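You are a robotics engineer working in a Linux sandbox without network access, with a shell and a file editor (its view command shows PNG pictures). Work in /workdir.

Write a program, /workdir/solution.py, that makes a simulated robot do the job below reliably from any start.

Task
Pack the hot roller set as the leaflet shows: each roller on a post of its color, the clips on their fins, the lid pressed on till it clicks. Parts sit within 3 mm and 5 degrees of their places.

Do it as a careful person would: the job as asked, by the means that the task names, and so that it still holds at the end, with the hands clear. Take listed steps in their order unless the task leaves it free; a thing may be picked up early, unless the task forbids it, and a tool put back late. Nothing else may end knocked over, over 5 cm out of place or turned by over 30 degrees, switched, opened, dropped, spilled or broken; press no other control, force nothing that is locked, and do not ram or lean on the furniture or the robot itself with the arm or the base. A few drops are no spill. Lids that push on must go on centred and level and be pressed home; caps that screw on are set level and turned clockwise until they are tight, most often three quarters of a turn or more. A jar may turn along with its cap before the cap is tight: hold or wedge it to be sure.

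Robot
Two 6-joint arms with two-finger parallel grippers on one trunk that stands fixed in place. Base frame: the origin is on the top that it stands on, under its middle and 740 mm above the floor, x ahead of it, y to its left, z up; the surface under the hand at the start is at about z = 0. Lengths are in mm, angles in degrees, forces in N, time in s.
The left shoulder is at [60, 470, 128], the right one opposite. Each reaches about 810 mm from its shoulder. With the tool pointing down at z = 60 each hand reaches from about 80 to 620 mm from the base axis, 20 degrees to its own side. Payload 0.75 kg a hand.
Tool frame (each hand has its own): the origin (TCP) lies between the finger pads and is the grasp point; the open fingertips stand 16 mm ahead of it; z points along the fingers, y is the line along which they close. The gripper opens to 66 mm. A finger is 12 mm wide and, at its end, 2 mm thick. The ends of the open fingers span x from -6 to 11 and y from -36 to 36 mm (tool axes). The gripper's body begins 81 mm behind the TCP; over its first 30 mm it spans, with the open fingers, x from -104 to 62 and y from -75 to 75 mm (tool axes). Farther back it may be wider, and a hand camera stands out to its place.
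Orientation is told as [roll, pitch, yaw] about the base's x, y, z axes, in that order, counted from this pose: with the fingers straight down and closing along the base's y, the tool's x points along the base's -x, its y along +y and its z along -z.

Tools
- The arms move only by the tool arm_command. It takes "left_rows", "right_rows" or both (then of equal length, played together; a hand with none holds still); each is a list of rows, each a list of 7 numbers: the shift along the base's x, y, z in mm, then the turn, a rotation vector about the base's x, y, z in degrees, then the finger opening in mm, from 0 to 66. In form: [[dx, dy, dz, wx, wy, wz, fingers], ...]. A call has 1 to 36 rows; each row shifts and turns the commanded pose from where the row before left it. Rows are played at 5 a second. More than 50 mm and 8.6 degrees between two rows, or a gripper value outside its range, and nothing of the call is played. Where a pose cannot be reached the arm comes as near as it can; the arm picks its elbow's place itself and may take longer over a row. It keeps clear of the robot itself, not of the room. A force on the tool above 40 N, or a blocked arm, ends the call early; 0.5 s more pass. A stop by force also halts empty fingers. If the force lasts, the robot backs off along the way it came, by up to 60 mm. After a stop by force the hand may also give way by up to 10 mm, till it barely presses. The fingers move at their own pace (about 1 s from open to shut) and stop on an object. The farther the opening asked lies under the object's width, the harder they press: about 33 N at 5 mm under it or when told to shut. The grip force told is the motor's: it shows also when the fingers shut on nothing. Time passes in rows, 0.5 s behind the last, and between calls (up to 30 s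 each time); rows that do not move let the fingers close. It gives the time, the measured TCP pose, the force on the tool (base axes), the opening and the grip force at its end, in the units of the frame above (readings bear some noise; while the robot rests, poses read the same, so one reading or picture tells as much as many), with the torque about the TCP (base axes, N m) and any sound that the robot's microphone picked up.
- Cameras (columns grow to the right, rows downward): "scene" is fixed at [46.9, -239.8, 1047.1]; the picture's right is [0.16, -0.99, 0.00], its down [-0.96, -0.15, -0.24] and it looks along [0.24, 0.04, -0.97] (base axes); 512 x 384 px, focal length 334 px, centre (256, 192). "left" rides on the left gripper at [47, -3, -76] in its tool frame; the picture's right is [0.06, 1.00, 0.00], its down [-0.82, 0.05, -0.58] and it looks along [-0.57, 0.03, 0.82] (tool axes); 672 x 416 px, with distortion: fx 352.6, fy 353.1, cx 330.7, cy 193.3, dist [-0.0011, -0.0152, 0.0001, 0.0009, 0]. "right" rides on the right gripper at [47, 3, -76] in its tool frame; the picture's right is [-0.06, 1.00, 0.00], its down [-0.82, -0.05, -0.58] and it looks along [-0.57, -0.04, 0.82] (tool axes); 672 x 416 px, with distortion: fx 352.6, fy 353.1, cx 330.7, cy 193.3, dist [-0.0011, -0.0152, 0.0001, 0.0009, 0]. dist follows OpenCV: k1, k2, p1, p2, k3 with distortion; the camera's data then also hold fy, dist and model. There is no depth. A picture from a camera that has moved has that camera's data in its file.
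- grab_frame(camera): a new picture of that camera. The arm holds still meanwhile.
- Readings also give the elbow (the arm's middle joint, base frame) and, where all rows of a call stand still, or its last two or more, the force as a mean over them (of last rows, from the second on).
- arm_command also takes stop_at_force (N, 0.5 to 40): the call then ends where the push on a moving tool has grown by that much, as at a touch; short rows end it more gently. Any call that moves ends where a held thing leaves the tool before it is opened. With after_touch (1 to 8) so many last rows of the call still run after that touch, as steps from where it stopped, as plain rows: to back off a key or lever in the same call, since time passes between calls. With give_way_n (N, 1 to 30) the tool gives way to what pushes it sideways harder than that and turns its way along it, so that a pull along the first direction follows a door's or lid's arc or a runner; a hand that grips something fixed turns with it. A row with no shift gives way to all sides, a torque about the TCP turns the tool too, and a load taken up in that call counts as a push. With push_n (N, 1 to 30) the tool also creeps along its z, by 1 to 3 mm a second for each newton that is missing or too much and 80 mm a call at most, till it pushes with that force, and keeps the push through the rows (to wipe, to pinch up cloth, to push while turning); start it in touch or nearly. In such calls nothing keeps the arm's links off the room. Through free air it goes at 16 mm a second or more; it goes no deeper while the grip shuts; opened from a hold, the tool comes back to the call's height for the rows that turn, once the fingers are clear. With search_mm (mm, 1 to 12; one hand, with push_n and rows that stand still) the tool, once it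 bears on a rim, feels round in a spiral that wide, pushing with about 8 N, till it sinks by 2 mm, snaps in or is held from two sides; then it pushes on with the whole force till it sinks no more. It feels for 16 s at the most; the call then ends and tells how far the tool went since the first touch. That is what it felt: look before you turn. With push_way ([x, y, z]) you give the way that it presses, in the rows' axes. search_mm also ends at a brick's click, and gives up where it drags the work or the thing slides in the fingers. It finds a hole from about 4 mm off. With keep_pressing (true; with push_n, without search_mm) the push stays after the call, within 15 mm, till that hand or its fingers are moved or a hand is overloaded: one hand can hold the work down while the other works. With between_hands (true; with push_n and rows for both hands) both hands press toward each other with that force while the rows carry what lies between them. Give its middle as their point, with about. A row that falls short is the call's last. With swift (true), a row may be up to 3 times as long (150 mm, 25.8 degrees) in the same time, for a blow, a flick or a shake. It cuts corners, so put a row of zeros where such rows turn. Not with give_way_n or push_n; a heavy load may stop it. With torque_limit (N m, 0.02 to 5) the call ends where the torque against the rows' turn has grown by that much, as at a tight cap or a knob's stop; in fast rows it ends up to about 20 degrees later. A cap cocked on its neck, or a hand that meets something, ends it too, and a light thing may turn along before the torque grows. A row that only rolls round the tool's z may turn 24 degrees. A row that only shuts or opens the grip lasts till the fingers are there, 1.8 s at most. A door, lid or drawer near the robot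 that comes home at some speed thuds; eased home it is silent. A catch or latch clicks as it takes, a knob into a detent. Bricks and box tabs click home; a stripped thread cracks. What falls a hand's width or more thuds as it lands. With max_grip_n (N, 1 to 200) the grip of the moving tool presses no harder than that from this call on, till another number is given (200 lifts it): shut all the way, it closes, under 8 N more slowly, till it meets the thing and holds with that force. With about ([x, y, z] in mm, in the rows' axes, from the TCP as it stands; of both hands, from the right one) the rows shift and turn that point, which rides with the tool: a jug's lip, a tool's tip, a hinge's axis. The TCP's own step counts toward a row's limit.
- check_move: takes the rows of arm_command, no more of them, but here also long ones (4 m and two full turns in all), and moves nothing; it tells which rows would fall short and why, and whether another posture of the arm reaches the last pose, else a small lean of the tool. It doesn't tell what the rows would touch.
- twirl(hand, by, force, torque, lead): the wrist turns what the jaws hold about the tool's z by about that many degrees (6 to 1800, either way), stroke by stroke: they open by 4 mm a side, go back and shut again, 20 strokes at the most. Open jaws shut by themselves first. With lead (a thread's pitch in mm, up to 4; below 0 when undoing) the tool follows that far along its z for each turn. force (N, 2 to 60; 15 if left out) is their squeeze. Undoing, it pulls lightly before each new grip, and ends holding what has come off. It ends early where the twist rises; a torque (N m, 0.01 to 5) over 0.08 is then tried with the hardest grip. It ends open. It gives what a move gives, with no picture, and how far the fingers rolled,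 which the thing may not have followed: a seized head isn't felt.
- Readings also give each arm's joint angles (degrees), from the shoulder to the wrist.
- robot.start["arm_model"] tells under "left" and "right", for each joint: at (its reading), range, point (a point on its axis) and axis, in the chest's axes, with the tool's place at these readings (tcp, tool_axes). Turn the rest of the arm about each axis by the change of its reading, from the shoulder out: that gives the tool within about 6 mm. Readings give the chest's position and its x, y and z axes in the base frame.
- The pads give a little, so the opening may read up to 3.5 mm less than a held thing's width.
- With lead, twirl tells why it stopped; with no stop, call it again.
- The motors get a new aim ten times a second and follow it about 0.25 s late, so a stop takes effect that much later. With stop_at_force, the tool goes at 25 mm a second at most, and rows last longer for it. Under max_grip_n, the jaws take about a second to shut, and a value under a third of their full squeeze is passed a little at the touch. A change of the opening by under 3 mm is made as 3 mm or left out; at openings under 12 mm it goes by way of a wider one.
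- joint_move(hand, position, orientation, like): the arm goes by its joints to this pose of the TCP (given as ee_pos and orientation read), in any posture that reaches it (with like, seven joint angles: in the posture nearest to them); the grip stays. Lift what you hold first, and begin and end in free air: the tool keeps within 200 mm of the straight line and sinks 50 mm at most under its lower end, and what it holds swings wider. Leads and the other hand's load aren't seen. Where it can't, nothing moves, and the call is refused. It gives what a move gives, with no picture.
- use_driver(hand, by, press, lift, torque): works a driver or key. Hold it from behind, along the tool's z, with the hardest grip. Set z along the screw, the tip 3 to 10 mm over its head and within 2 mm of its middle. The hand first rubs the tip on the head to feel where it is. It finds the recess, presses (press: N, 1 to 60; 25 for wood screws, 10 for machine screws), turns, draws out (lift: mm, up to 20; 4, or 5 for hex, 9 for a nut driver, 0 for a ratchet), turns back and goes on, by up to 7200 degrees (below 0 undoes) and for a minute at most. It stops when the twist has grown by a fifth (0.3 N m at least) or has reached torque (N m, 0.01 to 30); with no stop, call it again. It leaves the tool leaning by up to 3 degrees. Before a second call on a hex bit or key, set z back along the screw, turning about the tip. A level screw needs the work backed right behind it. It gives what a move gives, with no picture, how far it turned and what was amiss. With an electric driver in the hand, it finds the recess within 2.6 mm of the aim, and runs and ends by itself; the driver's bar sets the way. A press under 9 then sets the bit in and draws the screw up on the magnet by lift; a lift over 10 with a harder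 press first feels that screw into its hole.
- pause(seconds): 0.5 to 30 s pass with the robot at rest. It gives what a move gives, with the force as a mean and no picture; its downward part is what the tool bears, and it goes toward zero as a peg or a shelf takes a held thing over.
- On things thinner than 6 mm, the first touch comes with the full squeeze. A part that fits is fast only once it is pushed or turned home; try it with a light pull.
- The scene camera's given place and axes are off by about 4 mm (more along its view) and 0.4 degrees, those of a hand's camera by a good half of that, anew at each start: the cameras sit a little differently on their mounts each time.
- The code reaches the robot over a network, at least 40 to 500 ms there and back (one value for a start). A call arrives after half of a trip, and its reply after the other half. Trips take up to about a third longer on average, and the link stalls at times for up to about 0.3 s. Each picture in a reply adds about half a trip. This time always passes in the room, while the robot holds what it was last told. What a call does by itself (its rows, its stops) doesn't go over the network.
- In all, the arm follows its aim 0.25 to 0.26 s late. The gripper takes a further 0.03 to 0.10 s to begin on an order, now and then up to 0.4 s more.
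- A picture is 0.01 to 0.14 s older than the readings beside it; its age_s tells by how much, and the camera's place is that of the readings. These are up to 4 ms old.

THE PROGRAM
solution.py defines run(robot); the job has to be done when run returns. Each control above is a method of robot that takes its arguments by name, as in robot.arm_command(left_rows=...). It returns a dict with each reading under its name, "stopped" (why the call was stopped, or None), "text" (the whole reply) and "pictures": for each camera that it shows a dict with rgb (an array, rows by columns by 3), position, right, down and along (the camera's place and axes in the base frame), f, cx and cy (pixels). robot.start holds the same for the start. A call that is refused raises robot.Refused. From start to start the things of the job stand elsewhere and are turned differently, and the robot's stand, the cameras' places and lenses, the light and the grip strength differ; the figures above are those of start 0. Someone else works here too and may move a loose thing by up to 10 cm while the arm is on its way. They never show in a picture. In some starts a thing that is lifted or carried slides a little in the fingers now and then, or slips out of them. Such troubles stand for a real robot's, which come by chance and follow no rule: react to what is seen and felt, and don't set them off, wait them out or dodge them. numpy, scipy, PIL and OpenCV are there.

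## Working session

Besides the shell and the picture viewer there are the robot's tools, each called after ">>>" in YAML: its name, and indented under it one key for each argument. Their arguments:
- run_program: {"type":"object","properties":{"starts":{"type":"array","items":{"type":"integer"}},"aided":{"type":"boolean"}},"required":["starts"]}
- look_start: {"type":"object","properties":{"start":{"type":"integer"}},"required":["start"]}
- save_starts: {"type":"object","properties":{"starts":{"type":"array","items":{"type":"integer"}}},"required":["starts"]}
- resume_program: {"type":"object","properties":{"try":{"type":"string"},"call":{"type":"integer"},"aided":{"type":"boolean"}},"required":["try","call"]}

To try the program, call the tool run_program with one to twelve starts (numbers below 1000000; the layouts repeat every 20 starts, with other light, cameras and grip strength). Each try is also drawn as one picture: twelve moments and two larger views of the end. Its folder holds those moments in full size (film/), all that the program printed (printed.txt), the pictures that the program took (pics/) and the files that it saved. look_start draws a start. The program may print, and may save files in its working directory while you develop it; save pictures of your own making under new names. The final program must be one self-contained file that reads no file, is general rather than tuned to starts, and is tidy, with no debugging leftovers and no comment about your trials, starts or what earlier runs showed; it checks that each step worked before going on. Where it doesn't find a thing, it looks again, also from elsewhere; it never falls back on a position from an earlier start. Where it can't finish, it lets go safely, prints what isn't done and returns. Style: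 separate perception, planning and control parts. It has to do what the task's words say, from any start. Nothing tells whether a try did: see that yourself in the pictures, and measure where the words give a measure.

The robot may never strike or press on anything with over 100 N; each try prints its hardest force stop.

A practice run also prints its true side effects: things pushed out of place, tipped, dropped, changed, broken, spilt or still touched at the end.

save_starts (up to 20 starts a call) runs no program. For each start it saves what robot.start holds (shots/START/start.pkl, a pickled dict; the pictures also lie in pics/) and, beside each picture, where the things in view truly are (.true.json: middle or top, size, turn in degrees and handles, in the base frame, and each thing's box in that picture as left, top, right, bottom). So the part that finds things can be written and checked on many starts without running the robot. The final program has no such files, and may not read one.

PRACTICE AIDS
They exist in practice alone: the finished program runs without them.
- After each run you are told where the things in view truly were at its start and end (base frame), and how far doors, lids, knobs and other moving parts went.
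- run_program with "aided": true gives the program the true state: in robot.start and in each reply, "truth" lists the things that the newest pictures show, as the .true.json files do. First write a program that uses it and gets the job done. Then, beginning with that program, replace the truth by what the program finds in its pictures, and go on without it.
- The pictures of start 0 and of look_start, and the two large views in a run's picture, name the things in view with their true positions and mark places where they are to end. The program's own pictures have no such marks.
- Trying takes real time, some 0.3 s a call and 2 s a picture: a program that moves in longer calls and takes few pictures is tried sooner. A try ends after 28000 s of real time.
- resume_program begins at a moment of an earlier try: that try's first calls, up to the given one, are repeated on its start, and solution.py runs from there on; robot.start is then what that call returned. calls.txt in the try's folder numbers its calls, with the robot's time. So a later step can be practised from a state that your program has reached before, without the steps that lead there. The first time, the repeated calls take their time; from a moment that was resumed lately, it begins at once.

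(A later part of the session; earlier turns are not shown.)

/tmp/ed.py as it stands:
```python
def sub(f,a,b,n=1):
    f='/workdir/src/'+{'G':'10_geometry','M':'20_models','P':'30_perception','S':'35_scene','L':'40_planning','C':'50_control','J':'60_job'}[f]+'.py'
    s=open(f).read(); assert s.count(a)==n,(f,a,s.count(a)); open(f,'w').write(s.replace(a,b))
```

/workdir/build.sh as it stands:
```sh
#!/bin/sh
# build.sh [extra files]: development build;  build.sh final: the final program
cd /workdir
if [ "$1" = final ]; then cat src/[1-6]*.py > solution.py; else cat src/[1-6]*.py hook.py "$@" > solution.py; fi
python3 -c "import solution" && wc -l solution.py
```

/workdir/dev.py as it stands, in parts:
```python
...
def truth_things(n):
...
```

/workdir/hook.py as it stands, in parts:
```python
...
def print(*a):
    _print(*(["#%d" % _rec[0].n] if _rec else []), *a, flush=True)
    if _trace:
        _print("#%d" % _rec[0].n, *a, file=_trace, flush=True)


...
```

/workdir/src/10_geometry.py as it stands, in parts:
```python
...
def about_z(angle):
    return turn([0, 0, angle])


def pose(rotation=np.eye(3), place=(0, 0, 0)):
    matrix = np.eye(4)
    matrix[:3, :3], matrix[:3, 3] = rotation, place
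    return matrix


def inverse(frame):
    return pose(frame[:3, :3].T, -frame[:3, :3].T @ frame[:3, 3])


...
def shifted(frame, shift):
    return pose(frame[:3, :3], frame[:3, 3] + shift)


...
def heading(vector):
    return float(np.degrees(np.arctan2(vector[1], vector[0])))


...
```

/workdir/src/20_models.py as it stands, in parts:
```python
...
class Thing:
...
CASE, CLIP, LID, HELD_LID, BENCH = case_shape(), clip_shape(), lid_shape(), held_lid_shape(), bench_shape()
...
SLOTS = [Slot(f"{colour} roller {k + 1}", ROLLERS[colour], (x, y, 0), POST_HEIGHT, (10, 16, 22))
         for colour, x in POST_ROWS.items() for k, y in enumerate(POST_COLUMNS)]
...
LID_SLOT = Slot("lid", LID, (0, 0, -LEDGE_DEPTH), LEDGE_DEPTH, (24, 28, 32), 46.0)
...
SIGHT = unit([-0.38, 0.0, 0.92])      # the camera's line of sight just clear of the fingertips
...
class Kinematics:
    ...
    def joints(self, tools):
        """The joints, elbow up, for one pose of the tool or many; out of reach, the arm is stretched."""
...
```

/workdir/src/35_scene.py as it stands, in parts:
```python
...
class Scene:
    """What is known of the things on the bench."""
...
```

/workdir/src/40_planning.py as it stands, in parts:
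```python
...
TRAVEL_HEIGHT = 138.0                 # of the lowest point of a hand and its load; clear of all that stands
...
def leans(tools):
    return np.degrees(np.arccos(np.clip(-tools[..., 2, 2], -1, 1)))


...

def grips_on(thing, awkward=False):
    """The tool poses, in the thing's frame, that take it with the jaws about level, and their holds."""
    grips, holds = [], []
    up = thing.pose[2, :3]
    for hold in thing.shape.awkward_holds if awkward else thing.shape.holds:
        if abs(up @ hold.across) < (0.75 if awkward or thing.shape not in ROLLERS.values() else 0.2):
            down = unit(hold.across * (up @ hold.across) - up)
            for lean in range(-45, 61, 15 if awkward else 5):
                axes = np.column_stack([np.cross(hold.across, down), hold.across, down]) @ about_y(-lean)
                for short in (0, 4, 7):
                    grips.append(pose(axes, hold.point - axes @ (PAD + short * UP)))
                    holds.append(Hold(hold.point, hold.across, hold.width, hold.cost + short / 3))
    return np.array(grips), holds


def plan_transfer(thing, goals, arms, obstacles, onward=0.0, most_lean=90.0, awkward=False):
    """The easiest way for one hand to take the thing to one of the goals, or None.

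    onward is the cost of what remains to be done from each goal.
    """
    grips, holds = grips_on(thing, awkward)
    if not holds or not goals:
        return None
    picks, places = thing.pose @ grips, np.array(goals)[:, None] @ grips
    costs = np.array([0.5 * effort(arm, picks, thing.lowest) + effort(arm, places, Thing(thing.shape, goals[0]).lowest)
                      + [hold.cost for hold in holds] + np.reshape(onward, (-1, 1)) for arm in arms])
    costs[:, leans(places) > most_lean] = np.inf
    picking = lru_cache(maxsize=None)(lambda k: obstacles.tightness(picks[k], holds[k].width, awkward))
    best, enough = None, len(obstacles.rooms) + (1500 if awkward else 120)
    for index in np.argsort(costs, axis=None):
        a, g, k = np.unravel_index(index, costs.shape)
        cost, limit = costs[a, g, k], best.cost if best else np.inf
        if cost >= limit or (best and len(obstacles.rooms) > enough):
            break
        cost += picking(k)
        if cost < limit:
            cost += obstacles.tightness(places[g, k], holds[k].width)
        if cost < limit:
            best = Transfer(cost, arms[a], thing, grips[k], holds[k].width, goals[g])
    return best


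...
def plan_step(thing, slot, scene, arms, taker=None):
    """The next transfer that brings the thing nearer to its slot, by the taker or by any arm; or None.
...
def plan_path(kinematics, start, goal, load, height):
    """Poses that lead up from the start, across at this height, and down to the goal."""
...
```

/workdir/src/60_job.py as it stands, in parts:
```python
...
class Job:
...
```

View /tmp/m289.png

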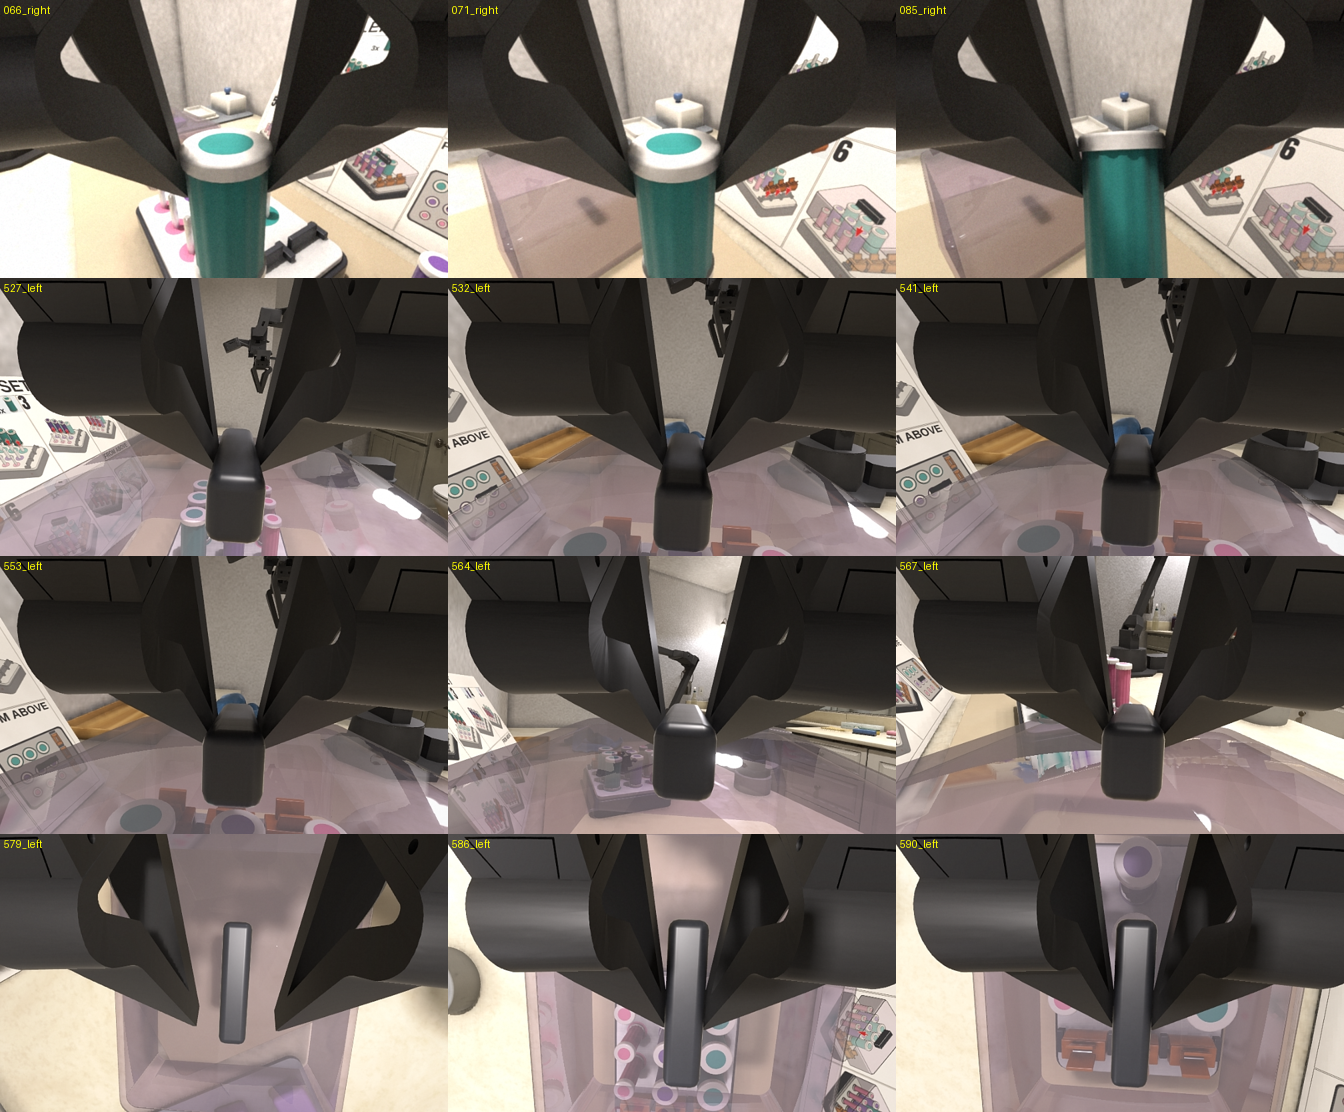

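```bash
cd /workdir && python3 - <<'E'
exec(open('/tmp/ed.py').read())
sub('L','''def grips_on(thing, awkward=False):''','''def lid_effort(arm, picks, places):
    """The cost of a camera that looks too flatly to see through the lid, and of a wrist that goes a long way round."""
    slant = np.degrees(np.arccos(np.clip(-places[..., 2, :3] @ SIGHT, -1, 1)))
    twist = abs(arm.kinematics.joints(places) - arm.kinematics.joints(picks))[..., 5]
    return (np.maximum(slant - 45, 0) / 6) ** 2 + (np.maximum(twist - 150, 0) / 12) ** 2


def grips_on(thing, awkward=False):''')
sub('L','''    costs[:, leans(places) > most_lean] = np.inf
''','''    if thing.shape is LID:
        costs += [lid_effort(arm, picks, places) for arm in arms]
    costs[:, leans(places) > most_lean] = np.inf
''')
E
./build.sh; sed -n '/    def joints/,/    def mast_gap/p' src/20_models.py | head -30; cat > /tmp/pl3.py <<'E'
exec(open('/workdir/dev.py').read())
class R: pass
Y0={**{n:-30 for n in(0,1,3,6,7,9,15,18)},9:-80,12:-80,**{n:20 for n in(5,10,13,16,19)},**{n:70 for n in(2,4,11,14,17)},8:120}
def go(n,y0,yaw=None):
    r=R(); r.start=pickle.load(open(f'/workdir/shots/{n}/start.pkl','rb')); job=Job(r)
    sc=job.scene=Scene(job.shoulders,pose(place=[358,y0,51.4])); sc.loose=[t for t in truth_things(n) if t.shape is LID]; sc.filled=list(SLOTS)
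    t=sc.loose[0]; t.pose=shifted(t.pose,[0,y0-Y0[n],0])
    if yaw is not None: t.pose[:3,:3]=about_z(yaw); t.pose[1,3]=y0+265
    o=f'{n} y{y0} yaw{heading(t.pose[:3,0])%180:4.0f}'
    for _ in range(3):
        p=plan_step(sc.loose[0],LID_SLOT,sc,job.arms); t=p.goal@p.grip; k=p.arm.kinematics; load=Thing(LID,inverse(p.grip))
        path=plan_path(k,p.thing.pose@p.grip,t,load,TRAVEL_HEIGHT); tilt=max(Thing(LID,x@load.pose).tilt for x in path)
        o+=f" | {p.arm.side[0]}{p.cost:4.1f} {'slot' if p.slot else 'down'} lean {leans(t):.0f} sight {np.degrees(np.arccos(-t[2,:3]@SIGHT)):.0f} pick {k.joints(p.thing.pose@p.grip).round().astype(int)[2:]} tilt {tilt:.0f}"
        if p.slot: break
        sc.loose=[Thing(LID,p.goal)]
    print(o)
for n in (0,1,3,6,7,15,18,9,12,5,10,16): go(n,Y0[n])
for y in (-80,-30):
    for yaw in (0,30,60,90,120,150): go(9,y,yaw)
E
python3 /tmp/pl3.py
```

```text
2267 solution.py
    def joints(self, tools):
        """The joints, elbow up, for one pose of the tool or many; out of reach, the arm is stretched."""
        x, y, z, place = np.moveaxis(tools[..., :3, :], -1, 0)
        way, first, second = place - self.hand * z - self.shoulder, self.upper_arm, self.forearm
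        elbow = np.arccos(np.clip(((way ** 2).sum(-1) - first ** 2 - second ** 2) / (2 * first * second), -1, 1))
        shoulder = (np.arctan2(np.hypot(way[..., 0], way[..., 1]), way[..., 2])
                    - np.arctan2(second * np.sin(elbow), first + second * np.cos(elbow)))
        waist, pitch = np.arctan2(way[..., 1], way[..., 0]), shoulder + elbow
        side = np.stack([-np.sin(waist), np.cos(waist), np.zeros_like(waist)], -1)
        fore = np.stack([np.sin(pitch) * np.cos(waist), np.sin(pitch) * np.sin(waist), np.cos(pitch)], -1)
        roll = np.arctan2((z * side).sum(-1), (z * np.cross(side, fore)).sum(-1))
        bend = np.arccos(np.clip((z * fore).sum(-1), -1, 1))
        twist = np.arctan2((y * fore).sum(-1), -(x * fore).sum(-1))
        return np.degrees(np.stack([waist, shoulder, elbow, roll, bend, twist], -1))

    def mast_gap(self, joints):
0 y-30 yaw  89 | l10.3 slot lean 30 sight 52 pick [104  33  49 -73] tilt 9
1 y-30 yaw 108 | l 9.1 slot lean 35 sight 13 pick [ 70 -23  98 -41] tilt 10
3 y-30 yaw 113 | l 8.0 slot lean 40 sight 18 pick [ 78 -26  98 -39] tilt 12
6 y-30 yaw  85 | l10.2 slot lean 30 sight 52 pick [115  30  41 -61] tilt 7
7 y-30 yaw 140 | l 7.3 slot lean 40 sight 18 pick [ 88 -37  82 -57] tilt 7
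15 y-30 yaw 102 | l 8.6 slot lean 35 sight 13 pick [ 78 -19  98 -32] tilt 13
18 y-30 yaw  90 | l10.3 slot lean 30 sight 52 pick [106  33  48 -73] tilt 9
9 y-80 yaw   9 | l11.2 slot lean 45 sight 23 pick [111 -59  45 -80] tilt 1
12 y-80 yaw   6 | l11.1 slot lean 45 sight 23 pick [105 -57  48 -80] tilt 1
5 y20 yaw 142 | l 4.6 slot lean 25 sight 47 pick [ 104   27   69 -107] tilt 15
10 y20 yaw   3 | l 4.2 slot lean 25 sight 47 pick [ 99 -27  57  80] tilt 1
16 y20 yaw  77 | l 3.5 slot lean 25 sight 47 pick [115  11  39 -24] tilt 3
9 y-80 yaw   0 | l11.0 slot lean 45 sight 23 pick [105 -56  51 -78] tilt 2
9 y-80 yaw  30 | l11.7 slot lean 45 sight 23 pick [ 117  -60   22 -102] tilt 0
9 y-80 yaw  60 | l15.7 down lean 0 sight 22 pick [ 78   0  73 -12] tilt 0 | l10.2 slot lean 45 sight 23 pick [ 87 -36  91 -48] tilt 11
9 y-80 yaw  90 | l15.8 down lean 0 sight 22 pick [ 79   0  73 -41] tilt 0 | l10.2 slot lean 45 sight 23 pick [ 87 -36  91 -48] tilt 11
9 y-80 yaw 120 | l11.8 slot lean 45 sight 23 pick [ 65 -36  99 -52] tilt 10
9 y-80 yaw 150 | l10.6 slot lean 45 sight 23 pick [ 86 -46  76 -64] tilt 6
9 y-30 yaw   0 | l 7.8 slot lean 40 sight 18 pick [107 -48  55 -79] tilt 2
9 y-30 yaw  30 | l 8.2 slot lean 40 sight 18 pick [ 118  -48   30 -108] tilt 0
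9 y-30 yaw  60 | l 9.5 slot lean 30 sight 52 pick [112   8  31 -14] tilt 2
9 y-30 yaw  90 | l10.2 slot lean 30 sight 52 pick [107  31  45 -66] tilt 8
9 y-30 yaw 120 | l 7.8 slot lean 40 sight 18 pick [ 73 -30  96 -47] tilt 9
9 y-30 yaw 150 | l 7.4 slot lean 40 sight 18 pick [ 90 -40  77 -63] tilt 5
```

```bash
cd /workdir && python3 - <<'E'
exec(open('/tmp/ed.py').read())
sub('L','(np.maximum(slant - 45, 0) / 6) ** 2','(np.maximum(slant - 52, 0) / 4) ** 2')
E
./build.sh; python3 /tmp/pl3.py; sed -n '/^class Scene/,/    def fit_case/p' src/35_scene.py | grep -n -A8 "def spots(" ; grep -n "^BENCH" -A4 src/20_models.py
```

```text
2267 solution.py
0 y-30 yaw  89 | l 8.1 slot lean 35 sight 57 pick [107  41  47 -82] tilt 12
1 y-30 yaw 108 | l 8.3 slot lean 35 sight 57 pick [103  41  56 -94] tilt 15
3 y-30 yaw 113 | l 8.0 slot lean 40 sight 18 pick [ 78 -26  98 -39] tilt 12
6 y-30 yaw  85 | l 8.0 slot lean 35 sight 57 pick [118  39  39 -71] tilt 9
7 y-30 yaw 140 | l 7.3 slot lean 40 sight 18 pick [ 88 -37  82 -57] tilt 7
15 y-30 yaw 102 | l 8.2 slot lean 35 sight 57 pick [116  42  49 -87] tilt 13
18 y-30 yaw  90 | l 8.1 slot lean 35 sight 57 pick [108  41  46 -81] tilt 12
9 y-80 yaw   9 | l11.2 slot lean 45 sight 23 pick [111 -59  45 -80] tilt 1
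12 y-80 yaw   6 | l11.1 slot lean 45 sight 23 pick [105 -57  48 -80] tilt 1
5 y20 yaw 142 | l 4.0 slot lean 30 sight 52 pick [ 98 -28  78 123] tilt 6
10 y20 yaw   3 | l 3.5 slot lean 30 sight 52 pick [101 -34  56  86] tilt 1
16 y20 yaw  77 | l 2.6 slot lean 30 sight 52 pick [119  16  33 -29] tilt 4
9 y-80 yaw   0 | l11.0 slot lean 45 sight 23 pick [105 -56  51 -78] tilt 2
9 y-80 yaw  30 | l11.7 slot lean 45 sight 23 pick [ 117  -60   22 -102] tilt 0
9 y-80 yaw  60 | l15.7 down lean 0 sight 22 pick [ 78   0  73 -12] tilt 0 | l10.2 slot lean 45 sight 23 pick [ 87 -36  91 -48] tilt 11
9 y-80 yaw  90 | l15.8 down lean 0 sight 22 pick [ 79   0  73 -41] tilt 0 | l10.2 slot lean 45 sight 23 pick [ 87 -36  91 -48] tilt 11
9 y-80 yaw 120 | l11.8 slot lean 45 sight 23 pick [ 65 -36  99 -52] tilt 10
9 y-80 yaw 150 | l10.6 slot lean 45 sight 23 pick [ 86 -46  76 -64] tilt 6
9 y-30 yaw   0 | l 7.8 slot lean 40 sight 18 pick [107 -48  55 -79] tilt 2
9 y-30 yaw  30 | l 7.7 slot lean 35 sight 57 pick [114 -34  33  58] tilt 0
9 y-30 yaw  60 | l 7.1 slot lean 35 sight 57 pick [116  12  24 -18] tilt 3
9 y-30 yaw  90 | l 8.0 slot lean 35 sight 57 pick [110  40  42 -75] tilt 10
9 y-30 yaw 120 | l 7.8 slot lean 40 sight 18 pick [ 73 -30  96 -47] tilt 9
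9 y-30 yaw 150 | l 7.4 slot lean 40 sight 18 pick [ 90 -40  77 -63] tilt 5
48:    def spots(self, xs, ys):
49-        places = [self.bench.pose[:3, 3] + [x, y, 0] for x in xs for y in ys]
50-        return [place + self.ground(place) * UP for place in places]
51-
52-    def shared_spots(self):
53-        """Places in front of the case that both hands reach."""
54-        return self.spots((-130, -195), np.arange(-100, 101, 25) - self.bench.pose[1, 3])
55-
56-    def spare_spots(self):
```

```bash
cd /workdir && ./build.sh final; python3 /tmp/unused.py | grep -v "^print"; awk 'length>120' solution.py | wc -l; mkdir -p old/src_final3 && cp src/* old/src_final3/
```

```text
2171 solution.py
unused def run
0
```

>>> run_program:
  starts: [303,307,309,312,323,327,329,332,300,301,306,318]

```text
start 303: the program ran to its end; ended at 797 s after 452 calls; force stops 0; side effects: none; picture: runs/034_start303/film.png
truly, at the start (base frame, mm): large hot roller middle [322.0, -327.0, 41.0], turned -137.0 degrees; large hot roller middle [396.0, -368.0, 42.0], turned 16.0 degrees; large hot roller middle [411.0, -309.0, 41.0], turned 58.0 degrees; medium hot roller middle [444.0, -237.0, 41.0], turned 0.0 degrees; medium hot roller middle [453.0, -364.0, 42.0], turned 117.0 degrees; medium hot roller middle [513.0, -321.0, 41.0], turned 126.0 degrees; small hot roller middle [497.0, -152.0, 41.0], turned 174.0 degrees; small hot roller middle [309.0, -234.0, 41.0], turned -20.0 degrees; small hot roller middle [331.0, -195.0, 41.0], turned -90.0 degrees; roller clip middle [254.0, -223.0, 28.0], turned -7.0 degrees; roller clip middle [384.0, -243.0, 28.0], turned -134.0 degrees; roller case lid middle [363.0, 268.0, 59.0], turned 23.0 degrees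; hot roller case middle [358.0, -30.0, 52.0], turned -90.0 degrees; roller board middle [358.0, -30.0, 5.0], turned -90.0 degrees; hot roller leaflet middle [645.0, -31.0, 133.0], turned -89.0 degrees; lavender guest soap middle [417.0, 430.0, 19.0], turned -86.0 degrees
truly, at the end (base frame, mm): large hot roller middle [401.0, 40.0, 83.0], turned -117.0 degrees; large hot roller middle [402.0, -1.0, 83.0], turned 62.0 degrees; large hot roller middle [401.0, -44.0, 83.0], turned 95.0 degrees; medium hot roller middle [352.0, -43.0, 83.0], turned -47.0 degrees; medium hot roller middle [352.0, -2.0, 83.0], turned 158.0 degrees; medium hot roller middle [352.0, 40.0, 83.0], turned 172.0 degrees; small hot roller middle [308.0, 40.0, 83.0], turned -157.0 degrees; small hot roller middle [308.0, -2.0, 83.0], turned -25.0 degrees; small hot roller middle [307.0, -44.0, 83.0], turned -135.0 degrees; roller clip middle [406.0, -98.0, 70.0], turned -91.0 degrees; roller clip middle [357.0, -99.0, 70.0], turned -90.0 degrees; roller clip middle [310.0, -99.0, 70.0], turned -90.0 degrees; roller case lid middle [358.0, -30.0, 94.0], turned 91.0 degrees; blue guest towel middle [348.0, -551.0, 22.0], its own corners [[424.0, -650.0, 3.0], [329.0, -587.0, 3.0], [205.0, -584.0, 19.0], [401.0, -402.0, 12.0]], 32% lying open; lavender guest soap middle [417.0, 430.0, 19.0], turned -86.0 degrees; bamboo drain grid middle [450.0, 528.0, 19.0], turned -2.0 degrees
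purple roller 3: the purple roller slipped out of the hand
purple roller 3: the purple roller slipped out of the hand
The set is packed and shut.

start 307: the program ran to its end; ended at 623 s after 364 calls; force stops 0; side effects: none; picture: runs/034_start307/film.png
truly, at the start (base frame, mm): large hot roller middle [412.0, -198.0, 41.0], turned -42.0 degrees; large hot roller middle [366.0, -360.0, 42.0], turned 26.0 degrees; large hot roller middle [372.0, -292.0, 41.0], turned 43.0 degrees; medium hot roller middle [467.0, -282.0, 41.0], turned 106.0 degrees; medium hot roller middle [430.0, -355.0, 42.0], turned 139.0 degrees; medium hot roller middle [223.0, -369.0, 42.0], turned -175.0 degrees; small hot roller middle [488.0, -154.0, 41.0], turned 137.0 degrees; small hot roller middle [258.0, -326.0, 41.0], turned -47.0 degrees; small hot roller middle [314.0, -301.0, 41.0], turned 97.0 degrees; roller clip middle [256.0, -181.0, 28.0], turned -170.0 degrees; roller clip middle [215.0, -235.0, 28.0], turned -28.0 degrees; roller clip middle [347.0, -203.0, 28.0], turned -54.0 degrees; roller case lid middle [368.0, 234.0, 59.0], turned 50.0 degrees; hot roller case middle [358.0, -30.0, 52.0], turned -90.0 degrees; roller board middle [358.0, -30.0, 5.0], turned -90.0 degrees; hot roller leaflet middle [647.0, -24.0, 133.0], turned -91.0 degrees
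truly, at the end (base frame, mm): large hot roller middle [402.0, 40.0, 83.0], turned -10.0 degrees; large hot roller middle [402.0, -2.0, 83.0], turned 63.0 degrees; large hot roller middle [402.0, -44.0, 83.0], turned 82.0 degrees; medium hot roller middle [352.0, 40.0, 83.0], turned 133.0 degrees; medium hot roller middle [352.0, -2.0, 83.0], turned 179.0 degrees; medium hot roller middle [352.0, -44.0, 83.0], turned 90.0 degrees; small hot roller middle [308.0, 40.0, 83.0], turned 165.0 degrees; small hot roller middle [308.0, -44.0, 83.0], turned -37.0 degrees; small hot roller middle [308.0, -2.0, 83.0], turned 107.0 degrees; roller clip middle [309.0, -99.0, 70.0], turned 90.0 degrees; roller clip middle [357.0, -99.0, 70.0], turned -89.0 degrees; roller clip middle [405.0, -99.0, 70.0], turned -91.0 degrees; roller case lid middle [358.0, -30.0, 94.0], turned 90.0 degrees; blue guest towel middle [349.0, -552.0, 22.0], its own corners [[425.0, -649.0, 3.0], [329.0, -586.0, 3.0], [217.0, -589.0, 35.0], [402.0, -404.0, 13.0]], 30% lying open; soap board middle [563.0, 480.0, 4.0], turned -90.0 degrees; bamboo towel tray middle [628.0, -530.0, 14.0], turned -90.0 degrees
teal roller 3: the teal roller is no longer where it was
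The set is packed and shut.

start 309: the program ran to its end; ended at 604 s after 366 calls; force stops 0; side effects: none; picture: runs/034_start309/film.png
truly, at the start (base frame, mm): large hot roller middle [300.0, -418.0, 42.0], turned 110.0 degrees; large hot roller middle [364.0, -371.0, 41.0], turned 10.0 degrees; large hot roller middle [366.0, -244.0, 41.0], turned -112.0 degrees; medium hot roller middle [377.0, -309.0, 41.0], turned 56.0 degrees; medium hot roller middle [464.0, -242.0, 41.0], turned -81.0 degrees; medium hot roller middle [465.0, -417.0, 42.0], turned -163.0 degrees; small hot roller middle [421.0, -248.0, 41.0], turned 164.0 degrees; small hot roller middle [216.0, -419.0, 42.0], turned 40.0 degrees; small hot roller middle [368.0, -422.0, 42.0], turned 1.0 degrees; roller clip middle [253.0, -245.0, 28.0], turned -78.0 degrees; roller clip middle [201.0, -237.0, 28.0], turned -15.0 degrees; roller clip middle [515.0, -357.0, 28.0], turned 67.0 degrees; roller case lid middle [381.0, 209.0, 59.0], turned -81.0 degrees; bamboo drain grid middle [450.0, 478.0, 19.0], turned -2.0 degrees; lavender guest soap middle [417.0, 380.0, 19.0], turned -86.0 degrees; lavender guest soap middle [483.0, 380.0, 19.0], turned -93.0 degrees
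truly, at the end (base frame, mm): large hot roller middle [401.0, -93.0, 83.0], turned 64.0 degrees; large hot roller middle [401.0, -51.0, 83.0], turned -85.0 degrees; medium hot roller middle [352.0, -8.0, 83.0], turned 92.0 degrees; medium hot roller middle [351.0, -92.0, 83.0], turned -14.0 degrees; medium hot roller middle [352.0, -50.0, 83.0], turned -107.0 degrees; small hot roller middle [308.0, -8.0, 83.0], turned -178.0 degrees; small hot roller middle [307.0, -92.0, 83.0], turned 9.0 degrees; small hot roller middle [308.0, -50.0, 83.0], turned 39.0 degrees; roller clip middle [403.0, -148.0, 70.0], turned -91.0 degrees; roller clip middle [355.0, -147.0, 70.0], turned -90.0 degrees; roller clip middle [310.0, -146.0, 70.0], turned 90.0 degrees; roller case lid middle [357.0, -78.0, 94.0], turned -91.0 degrees; blue guest towel middle [348.0, -602.0, 22.0], its own corners [[424.0, -700.0, 3.0], [329.0, -637.0, 3.0], [216.0, -639.0, 34.0], [401.0, -454.0, 13.0]], 30% lying open; lavender guest soap middle [417.0, 380.0, 19.0], turned -86.0 degrees; lavender guest soap middle [483.0, 380.0, 19.0], turned -93.0 degrees; soap board middle [563.0, 430.0, 4.0], turned -90.0 degrees
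The set is packed and shut.

start 312: the simulator could not run this start; take another

start 323: the program ran to its end; ended at 653 s after 352 calls; force stops 0; side effects: none; picture: runs/034_start323/film.png
truly, at the start (base frame, mm): large hot roller middle [322.0, -327.0, 41.0], turned -137.0 degrees; large hot roller middle [396.0, -368.0, 42.0], turned 16.0 degrees; large hot roller middle [411.0, -309.0, 41.0], turned 58.0 degrees; medium hot roller middle [444.0, -237.0, 41.0], turned 0.0 degrees; medium hot roller middle [453.0, -364.0, 42.0], turned 117.0 degrees; medium hot roller middle [513.0, -321.0, 41.0], turned 126.0 degrees; small hot roller middle [497.0, -152.0, 41.0], turned 174.0 degrees; small hot roller middle [309.0, -234.0, 41.0], turned -20.0 degrees; small hot roller middle [331.0, -195.0, 41.0], turned -90.0 degrees; roller clip middle [208.0, -201.0, 28.0], turned 17.0 degrees; roller clip middle [254.0, -223.0, 28.0], turned -7.0 degrees; roller clip middle [384.0, -243.0, 28.0], turned -134.0 degrees; roller case lid middle [363.0, 268.0, 59.0], turned 23.0 degrees; hot roller case middle [358.0, -30.0, 52.0], turned -90.0 degrees; roller board middle [358.0, -30.0, 5.0], turned -90.0 degrees; blue guest towel middle [349.0, -552.0, 22.0], its own corners [[425.0, -649.0, 3.0], [329.0, -586.0, 3.0], [217.0, -589.0, 35.0], [402.0, -404.0, 13.0]], 30% lying open
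truly, at the end (base frame, mm): large hot roller middle [402.0, 40.0, 83.0], turned -112.0 degrees; large hot roller middle [402.0, -1.0, 83.0], turned 63.0 degrees; large hot roller middle [402.0, -44.0, 83.0], turned 91.0 degrees; medium hot roller middle [352.0, -43.0, 83.0], turned 29.0 degrees; medium hot roller middle [352.0, -2.0, 83.0], turned 156.0 degrees; medium hot roller middle [352.0, 40.0, 83.0], turned 174.0 degrees; small hot roller middle [308.0, 40.0, 83.0], turned -163.0 degrees; small hot roller middle [308.0, -2.0, 83.0], turned -14.0 degrees; small hot roller middle [308.0, -44.0, 83.0], turned -87.0 degrees; roller clip middle [405.0, -99.0, 70.0], turned -89.0 degrees; roller clip middle [358.0, -98.0, 70.0], turned -90.0 degrees; roller clip middle [309.0, -99.0, 70.0], turned -90.0 degrees; roller case lid middle [358.0, -30.0, 94.0], turned -90.0 degrees; blue guest towel middle [349.0, -552.0, 22.0], its own corners [[425.0, -649.0, 3.0], [329.0, -586.0, 3.0], [217.0, -589.0, 34.0], [402.0, -404.0, 13.0]], 31% lying open; lavender guest soap middle [417.0, 430.0, 19.0], turned -86.0 degrees; bamboo drain grid middle [450.0, 528.0, 19.0], turned -2.0 degrees
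The set is packed and shut.

start 327: the program ran to its end; ended at 640 s after 351 calls; force stops 0; side effects: none; picture: runs/034_start327/film.png
truly, at the start (base frame, mm): large hot roller middle [412.0, -198.0, 41.0], turned -42.0 degrees; large hot roller middle [366.0, -360.0, 42.0], turned 26.0 degrees; large hot roller middle [372.0, -292.0, 41.0], turned 43.0 degrees; medium hot roller middle [467.0, -282.0, 41.0], turned 106.0 degrees; medium hot roller middle [430.0, -355.0, 42.0], turned 138.0 degrees; medium hot roller middle [223.0, -369.0, 42.0], turned -175.0 degrees; small hot roller middle [488.0, -154.0, 41.0], turned 137.0 degrees; small hot roller middle [258.0, -326.0, 41.0], turned -47.0 degrees; small hot roller middle [314.0, -301.0, 41.0], turned 97.0 degrees; roller clip middle [256.0, -181.0, 28.0], turned -171.0 degrees; roller clip middle [215.0, -235.0, 28.0], turned -28.0 degrees; roller clip middle [347.0, -203.0, 28.0], turned -54.0 degrees; roller case lid middle [368.0, 234.0, 59.0], turned 50.0 degrees; hot roller case middle [358.0, -30.0, 52.0], turned -90.0 degrees; roller board middle [358.0, -30.0, 5.0], turned -90.0 degrees; hot roller leaflet middle [647.0, -25.0, 133.0], turned -91.0 degrees
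truly, at the end (base frame, mm): large hot roller middle [402.0, -44.0, 83.0], turned 35.0 degrees; large hot roller middle [402.0, 40.0, 83.0], turned 72.0 degrees; large hot roller middle [402.0, -2.0, 83.0], turned 69.0 degrees; medium hot roller middle [352.0, 40.0, 83.0], turned 136.0 degrees; medium hot roller middle [352.0, -2.0, 83.0], turned -178.0 degrees; medium hot roller middle [352.0, -44.0, 83.0], turned 90.0 degrees; small hot roller middle [309.0, 40.0, 83.0], turned 159.0 degrees; small hot roller middle [308.0, -44.0, 83.0], turned -32.0 degrees; small hot roller middle [308.0, -2.0, 83.0], turned 110.0 degrees; roller clip middle [406.0, -98.0, 70.0], turned 90.0 degrees; roller clip middle [309.0, -99.0, 70.0], turned -89.0 degrees; roller clip middle [357.0, -99.0, 70.0], turned -90.0 degrees; roller case lid middle [358.0, -30.0, 94.0], turned 91.0 degrees; blue guest towel middle [348.0, -552.0, 22.0], its own corners [[424.0, -650.0, 3.0], [329.0, -587.0, 3.0], [216.0, -589.0, 34.0], [401.0, -404.0, 13.0]], 30% lying open; lavender guest soap middle [417.0, 430.0, 19.0], turned -86.0 degrees; bamboo drain grid middle [450.0, 528.0, 19.0], turned -2.0 degrees
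teal roller 1: the teal roller is no longer where it was
The set is packed and shut.

start 329: the program ran to its end; ended at 599 s after 359 calls; force stops 0; side effects: none; picture: runs/034_start329/film.png
truly, at the start (base frame, mm): large hot roller middle [300.0, -418.0, 42.0], turned 110.0 degrees; large hot roller middle [364.0, -371.0, 41.0], turned 10.0 degrees; large hot roller middle [366.0, -244.0, 41.0], turned -112.0 degrees; medium hot roller middle [377.0, -309.0, 41.0], turned 56.0 degrees; medium hot roller middle [464.0, -242.0, 41.0], turned -81.0 degrees; medium hot roller middle [465.0, -417.0, 42.0], turned -163.0 degrees; small hot roller middle [421.0, -248.0, 41.0], turned 164.0 degrees; small hot roller middle [216.0, -419.0, 42.0], turned 40.0 degrees; small hot roller middle [368.0, -422.0, 42.0], turned 2.0 degrees; roller clip middle [253.0, -245.0, 28.0], turned -78.0 degrees; roller clip middle [201.0, -237.0, 28.0], turned -15.0 degrees; roller clip middle [515.0, -357.0, 28.0], turned 67.0 degrees; roller case lid middle [381.0, 209.0, 59.0], turned -81.0 degrees; bamboo drain grid middle [450.0, 478.0, 19.0], turned -2.0 degrees; lavender guest soap middle [417.0, 380.0, 19.0], turned -86.0 degrees; lavender guest soap middle [483.0, 380.0, 19.0], turned -93.0 degrees
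truly, at the end (base frame, mm): large hot roller middle [402.0, -10.0, 83.0], turned 161.0 degrees; large hot roller middle [403.0, -93.0, 83.0], turned 68.0 degrees; large hot roller middle [402.0, -52.0, 83.0], turned -80.0 degrees; medium hot roller middle [352.0, -52.0, 83.0], turned 85.0 degrees; medium hot roller middle [353.0, -93.0, 83.0], turned -16.0 degrees; medium hot roller middle [353.0, -9.0, 83.0], turned -115.0 degrees; small hot roller middle [308.0, -10.0, 83.0], turned 178.0 degrees; small hot roller middle [308.0, -94.0, 83.0], turned 3.0 degrees; small hot roller middle [308.0, -52.0, 83.0], turned 44.0 degrees; roller clip middle [406.0, -149.0, 70.0], turned -90.0 degrees; roller clip middle [357.0, -149.0, 70.0], turned -90.0 degrees; roller clip middle [310.0, -149.0, 70.0], turned 90.0 degrees; roller case lid middle [358.0, -80.0, 94.0], turned -90.0 degrees; blue guest towel middle [349.0, -602.0, 22.0], its own corners [[425.0, -699.0, 3.0], [329.0, -636.0, 3.0], [217.0, -639.0, 34.0], [402.0, -454.0, 13.0]], 30% lying open; bamboo drain grid middle [450.0, 478.0, 19.0], turned -2.0 degrees; lavender guest soap middle [483.0, 380.0, 19.0], turned -93.0 degrees
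The set is packed and shut.

start 332: the program ran to its end; ended at 572 s after 358 calls; force stops 0; side effects: none; picture: runs/034_start332/film.png
truly, at the start (base frame, mm): large hot roller middle [469.0, -209.0, 41.0], turned -128.0 degrees; large hot roller middle [344.0, -394.0, 42.0], turned 109.0 degrees; large hot roller middle [448.0, -416.0, 42.0], turned 170.0 degrees; medium hot roller middle [470.0, -314.0, 41.0], turned -82.0 degrees; medium hot roller middle [397.0, -245.0, 41.0], turned -90.0 degrees; medium hot roller middle [517.0, -395.0, 42.0], turned -144.0 degrees; small hot roller middle [394.0, -292.0, 41.0], turned -149.0 degrees; small hot roller middle [311.0, -322.0, 41.0], turned 161.0 degrees; small hot roller middle [331.0, -227.0, 41.0], turned 38.0 degrees; roller clip middle [181.0, -304.0, 24.0], turned 84.0 degrees; roller clip middle [175.0, -240.0, 23.0], turned 84.0 degrees; roller clip middle [267.0, -411.0, 29.0], turned 5.0 degrees; roller case lid middle [398.0, 198.0, 59.0], turned -84.0 degrees; hot roller case middle [358.0, -80.0, 52.0], turned -90.0 degrees; roller board middle [358.0, -80.0, 5.0], turned -90.0 degrees; hot roller leaflet middle [644.0, -142.0, 133.0], turned -89.0 degrees
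truly, at the end (base frame, mm): large hot roller middle [402.0, -94.0, 83.0], turned -81.0 degrees; medium hot roller middle [352.0, -52.0, 83.0], turned -49.0 degrees; medium hot roller middle [352.0, -10.0, 83.0], turned -112.0 degrees; small hot roller middle [308.0, -9.0, 83.0], turned -135.0 degrees; small hot roller middle [308.0, -94.0, 83.0], turned 87.0 degrees; roller clip middle [309.0, -149.0, 70.0], turned 90.0 degrees; roller clip middle [357.0, -149.0, 70.0], turned 90.0 degrees; roller clip middle [407.0, -149.0, 70.0], turned -90.0 degrees; roller case lid middle [358.0, -80.0, 94.0], turned -90.0 degrees; blue guest towel middle [349.0, -602.0, 22.0], its own corners [[425.0, -699.0, 3.0], [329.0, -636.0, 3.0], [217.0, -639.0, 34.0], [402.0, -454.0, 13.0]], 30% lying open; lavender guest soap middle [417.0, 380.0, 19.0], turned -86.0 degrees; bamboo drain grid middle [450.0, 478.0, 19.0], turned -2.0 degrees; lavender guest soap middle [483.0, 380.0, 19.0], turned -93.0 degrees; soap board middle [563.0, 430.0, 4.0], turned -90.0 degrees; china soap dish middle [575.0, 430.0, 18.0], turned -90.0 degrees; bamboo towel tray middle [628.0, -580.0, 14.0], turned -90.0 degrees
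teal roller 1: the teal roller is no longer where it was
The set is packed and shut.

start 300: the program ran to its end; ended at 707 s after 390 calls; force stops 0; side effects: none; picture: runs/034_start300/film.png
truly, at the start (base frame, mm): large hot roller middle [302.0, -202.0, 41.0], turned 36.0 degrees; large hot roller middle [386.0, -261.0, 41.0], turned -48.0 degrees; large hot roller middle [475.0, -216.0, 41.0], turned -175.0 degrees; medium hot roller middle [517.0, -307.0, 42.0], turned -155.0 degrees; medium hot roller middle [423.0, -199.0, 41.0], turned 117.0 degrees; medium hot roller middle [305.0, -374.0, 42.0], turned -90.0 degrees; small hot roller middle [166.0, -366.0, 11.0], turned 87.0 degrees; small hot roller middle [358.0, -181.0, 41.0], turned -162.0 degrees; small hot roller middle [354.0, -372.0, 42.0], turned -34.0 degrees; roller clip middle [137.0, -191.0, 19.0], turned 25.0 degrees; roller clip middle [215.0, -242.0, 28.0], turned -25.0 degrees; roller clip middle [285.0, -321.0, 29.0], turned 23.0 degrees; roller case lid middle [352.0, 191.0, 59.0], turned 179.0 degrees; lavender guest soap middle [417.0, 430.0, 19.0], turned -86.0 degrees; bamboo drain grid middle [450.0, 528.0, 19.0], turned -2.0 degrees; lavender guest soap middle [483.0, 430.0, 19.0], turned -93.0 degrees
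truly, at the end (base frame, mm): large hot roller middle [402.0, -2.0, 83.0], turned 50.0 degrees; large hot roller middle [402.0, 41.0, 83.0], turned -18.0 degrees; large hot roller middle [402.0, -43.0, 83.0], turned -122.0 degrees; medium hot roller middle [353.0, 40.0, 83.0], turned -120.0 degrees; medium hot roller middle [352.0, -2.0, 83.0], turned 130.0 degrees; medium hot roller middle [352.0, -43.0, 83.0], turned -44.0 degrees; small hot roller middle [308.0, -44.0, 83.0], turned -16.0 degrees; small hot roller middle [308.0, 40.0, 83.0], turned -148.0 degrees; small hot roller middle [308.0, -2.0, 83.0], turned -7.0 degrees; roller clip middle [405.0, -99.0, 70.0], turned -90.0 degrees; roller clip middle [359.0, -98.0, 70.0], turned -90.0 degrees; roller clip middle [310.0, -98.0, 70.0], turned -90.0 degrees; roller case lid middle [358.0, -29.0, 94.0], turned 90.0 degrees; blue guest towel middle [349.0, -552.0, 22.0], its own corners [[425.0, -649.0, 3.0], [329.0, -586.0, 3.0], [217.0, -589.0, 35.0], [402.0, -404.0, 13.0]], 30% lying open; lavender guest soap middle [417.0, 430.0, 19.0], turned -86.0 degrees; bamboo drain grid middle [450.0, 528.0, 19.0], turned -2.0 degrees
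The set is packed and shut.

start 301: the program ran to its end; ended at 663 s after 382 calls; force stops 0; side effects: none; picture: runs/034_start301/film.png
truly, at the start (base frame, mm): large hot roller middle [460.0, -163.0, 41.0], turned -84.0 degrees; large hot roller middle [372.0, -293.0, 41.0], turned 81.0 degrees; large hot roller middle [315.0, -281.0, 41.0], turned -102.0 degrees; medium hot roller middle [425.0, -324.0, 42.0], turned -142.0 degrees; medium hot roller middle [287.0, -331.0, 42.0], turned 176.0 degrees; medium hot roller middle [492.0, -230.0, 41.0], turned -109.0 degrees; small hot roller middle [411.0, -374.0, 42.0], turned 155.0 degrees; small hot roller middle [218.0, -324.0, 42.0], turned 91.0 degrees; small hot roller middle [383.0, -183.0, 41.0], turned -58.0 degrees; roller clip middle [226.0, 83.0, 28.0], turned -7.0 degrees; roller clip middle [200.0, -184.0, 28.0], turned 113.0 degrees; roller clip middle [495.0, -300.0, 28.0], turned -155.0 degrees; roller case lid middle [375.0, 229.0, 59.0], turned 18.0 degrees; hot roller case middle [358.0, -30.0, 52.0], turned -90.0 degrees; roller board middle [358.0, -30.0, 5.0], turned -90.0 degrees; blue guest towel middle [348.0, -552.0, 22.0], its own corners [[424.0, -650.0, 3.0], [329.0, -587.0, 3.0], [217.0, -589.0, 35.0], [401.0, -404.0, 13.0]], 30% lying open
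truly, at the end (base frame, mm): large hot roller middle [402.0, 40.0, 83.0], turned -65.0 degrees; large hot roller middle [402.0, -44.0, 83.0], turned 113.0 degrees; large hot roller middle [402.0, -2.0, 83.0], turned -85.0 degrees; medium hot roller middle [352.0, -44.0, 83.0], turned -128.0 degrees; medium hot roller middle [352.0, -2.0, 83.0], turned -154.0 degrees; medium hot roller middle [352.0, 40.0, 83.0], turned -67.0 degrees; small hot roller middle [308.0, -2.0, 83.0], turned -174.0 degrees; small hot roller middle [308.0, -44.0, 83.0], turned 88.0 degrees; small hot roller middle [308.0, 40.0, 83.0], turned -39.0 degrees; roller clip middle [312.0, -99.0, 70.0], turned -90.0 degrees; roller clip middle [358.0, -99.0, 70.0], turned 90.0 degrees; roller clip middle [407.0, -99.0, 70.0], turned -90.0 degrees; roller case lid middle [358.0, -30.0, 94.0], turned -90.0 degrees; blue guest towel middle [348.0, -552.0, 22.0], its own corners [[424.0, -650.0, 3.0], [329.0, -587.0, 3.0], [217.0, -589.0, 35.0], [401.0, -404.0, 13.0]], 30% lying open; lavender guest soap middle [417.0, 430.0, 19.0], turned -86.0 degrees; lavender guest soap middle [483.0, 430.0, 19.0], turned -93.0 degrees
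The set is packed and shut.

start 306: the program ran to its end; ended at 587 s after 358 calls; force stops 0; side effects: none; picture: runs/034_start306/film.png
truly, at the start (base frame, mm): large hot roller middle [348.0, -173.0, 41.0], turned -169.0 degrees; large hot roller middle [396.0, -332.0, 42.0], turned -110.0 degrees; large hot roller middle [315.0, -284.0, 42.0], turned -48.0 degrees; medium hot roller middle [392.0, -230.0, 42.0], turned -57.0 degrees; medium hot roller middle [303.0, -366.0, 42.0], turned -70.0 degrees; small hot roller middle [257.0, -359.0, 42.0], turned 89.0 degrees; small hot roller middle [482.0, -307.0, 42.0], turned 23.0 degrees; small hot roller middle [310.0, -227.0, 42.0], turned -22.0 degrees; roller clip middle [231.0, -210.0, 29.0], turned -90.0 degrees; roller clip middle [168.0, -263.0, 19.0], turned -55.0 degrees; roller clip middle [219.0, -371.0, 29.0], turned -176.0 degrees; roller case lid middle [356.0, 253.0, 59.0], turned -5.0 degrees; hot roller case middle [358.0, -30.0, 53.0], turned -90.0 degrees; roller board middle [358.0, -30.0, 5.0], turned -90.0 degrees; hot roller leaflet middle [631.0, -2.0, 133.0], turned -90.0 degrees; blue guest towel middle [349.0, -552.0, 22.0], its own corners [[425.0, -649.0, 3.0], [329.0, -586.0, 3.0], [217.0, -589.0, 35.0], [402.0, -405.0, 13.0]], 30% lying open
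truly, at the end (base frame, mm): large hot roller middle [403.0, 41.0, 83.0], turned -155.0 degrees; large hot roller middle [403.0, -43.0, 83.0], turned -67.0 degrees; large hot roller middle [402.0, -2.0, 83.0], turned -15.0 degrees; medium hot roller middle [353.0, -2.0, 83.0], turned -20.0 degrees; medium hot roller middle [353.0, 40.0, 83.0], turned -32.0 degrees; medium hot roller middle [352.0, -44.0, 83.0], turned -19.0 degrees; small hot roller middle [309.0, -44.0, 83.0], turned 105.0 degrees; small hot roller middle [308.0, -2.0, 83.0], turned 49.0 degrees; small hot roller middle [308.0, 40.0, 83.0], turned -7.0 degrees; roller clip middle [407.0, -98.0, 70.0], turned -90.0 degrees; roller clip middle [358.0, -99.0, 70.0], turned -90.0 degrees; roller clip middle [310.0, -99.0, 70.0], turned 90.0 degrees; roller case lid middle [359.0, -30.0, 94.0], turned -89.0 degrees; blue guest towel middle [349.0, -552.0, 22.0], its own corners [[425.0, -649.0, 3.0], [329.0, -586.0, 3.0], [217.0, -589.0, 35.0], [401.0, -404.0, 13.0]], 30% lying open; lavender guest soap middle [417.0, 430.0, 19.0], turned -86.0 degrees; bamboo drain grid middle [450.0, 528.0, 19.0], turned -2.0 degrees
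The set is packed and shut.

start 318: the program ran to its end; ended at 668 s after 372 calls; force stops 0; side effects: none; picture: runs/034_start318/film.png
truly, at the start (base frame, mm): large hot roller middle [379.0, -277.0, 41.0], turned 58.0 degrees; large hot roller middle [501.0, -324.0, 42.0], turned 117.0 degrees; large hot roller middle [318.0, -308.0, 41.0], turned 13.0 degrees; medium hot roller middle [368.0, -363.0, 42.0], turned 6.0 degrees; medium hot roller middle [472.0, -238.0, 41.0], turned -148.0 degrees; medium hot roller middle [448.0, -190.0, 41.0], turned -8.0 degrees; small hot roller middle [430.0, -292.0, 41.0], turned 11.0 degrees; small hot roller middle [491.0, -189.0, 41.0], turned 169.0 degrees; small hot roller middle [331.0, -195.0, 41.0], turned -90.0 degrees; roller clip middle [159.0, -180.0, 11.0], turned 140.0 degrees; roller clip middle [259.0, -212.0, 28.0], turned 159.0 degrees; roller clip middle [252.0, -347.0, 29.0], turned -34.0 degrees; roller case lid middle [358.0, 205.0, 59.0], turned 0.0 degrees; hot roller case middle [358.0, -30.0, 52.0], turned -90.0 degrees; roller board middle [358.0, -30.0, 5.0], turned -90.0 degrees; blue guest towel middle [348.0, -552.0, 22.0], its own corners [[424.0, -650.0, 3.0], [329.0, -587.0, 3.0], [217.0, -589.0, 35.0], [401.0, -404.0, 13.0]], 30% lying open
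truly, at the end (base frame, mm): large hot roller middle [401.0, -2.0, 83.0], turned 94.0 degrees; large hot roller middle [402.0, 40.0, 83.0], turned 168.0 degrees; large hot roller middle [402.0, -43.0, 83.0], turned 45.0 degrees; medium hot roller middle [352.0, -43.0, 83.0], turned 48.0 degrees; medium hot roller middle [352.0, 40.0, 83.0], turned -112.0 degrees; medium hot roller middle [352.0, -2.0, 83.0], turned 24.0 degrees; small hot roller middle [308.0, -44.0, 83.0], turned 29.0 degrees; small hot roller middle [308.0, 40.0, 83.0], turned -158.0 degrees; small hot roller middle [308.0, -2.0, 83.0], turned -91.0 degrees; roller clip middle [310.0, -99.0, 70.0], turned -90.0 degrees; roller clip middle [358.0, -98.0, 70.0], turned 90.0 degrees; roller clip middle [407.0, -98.0, 70.0], turned -90.0 degrees; roller case lid middle [358.0, -30.0, 94.0], turned -90.0 degrees; blue guest towel middle [348.0, -552.0, 22.0], its own corners [[424.0, -650.0, 3.0], [329.0, -587.0, 3.0], [216.0, -589.0, 34.0], [401.0, -404.0, 13.0]], 30% lying open; lavender guest soap middle [417.0, 430.0, 19.0], turned -86.0 degrees; bamboo drain grid middle [450.0, 528.0, 19.0], turned -2.0 degrees
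The set is packed and shut.
```

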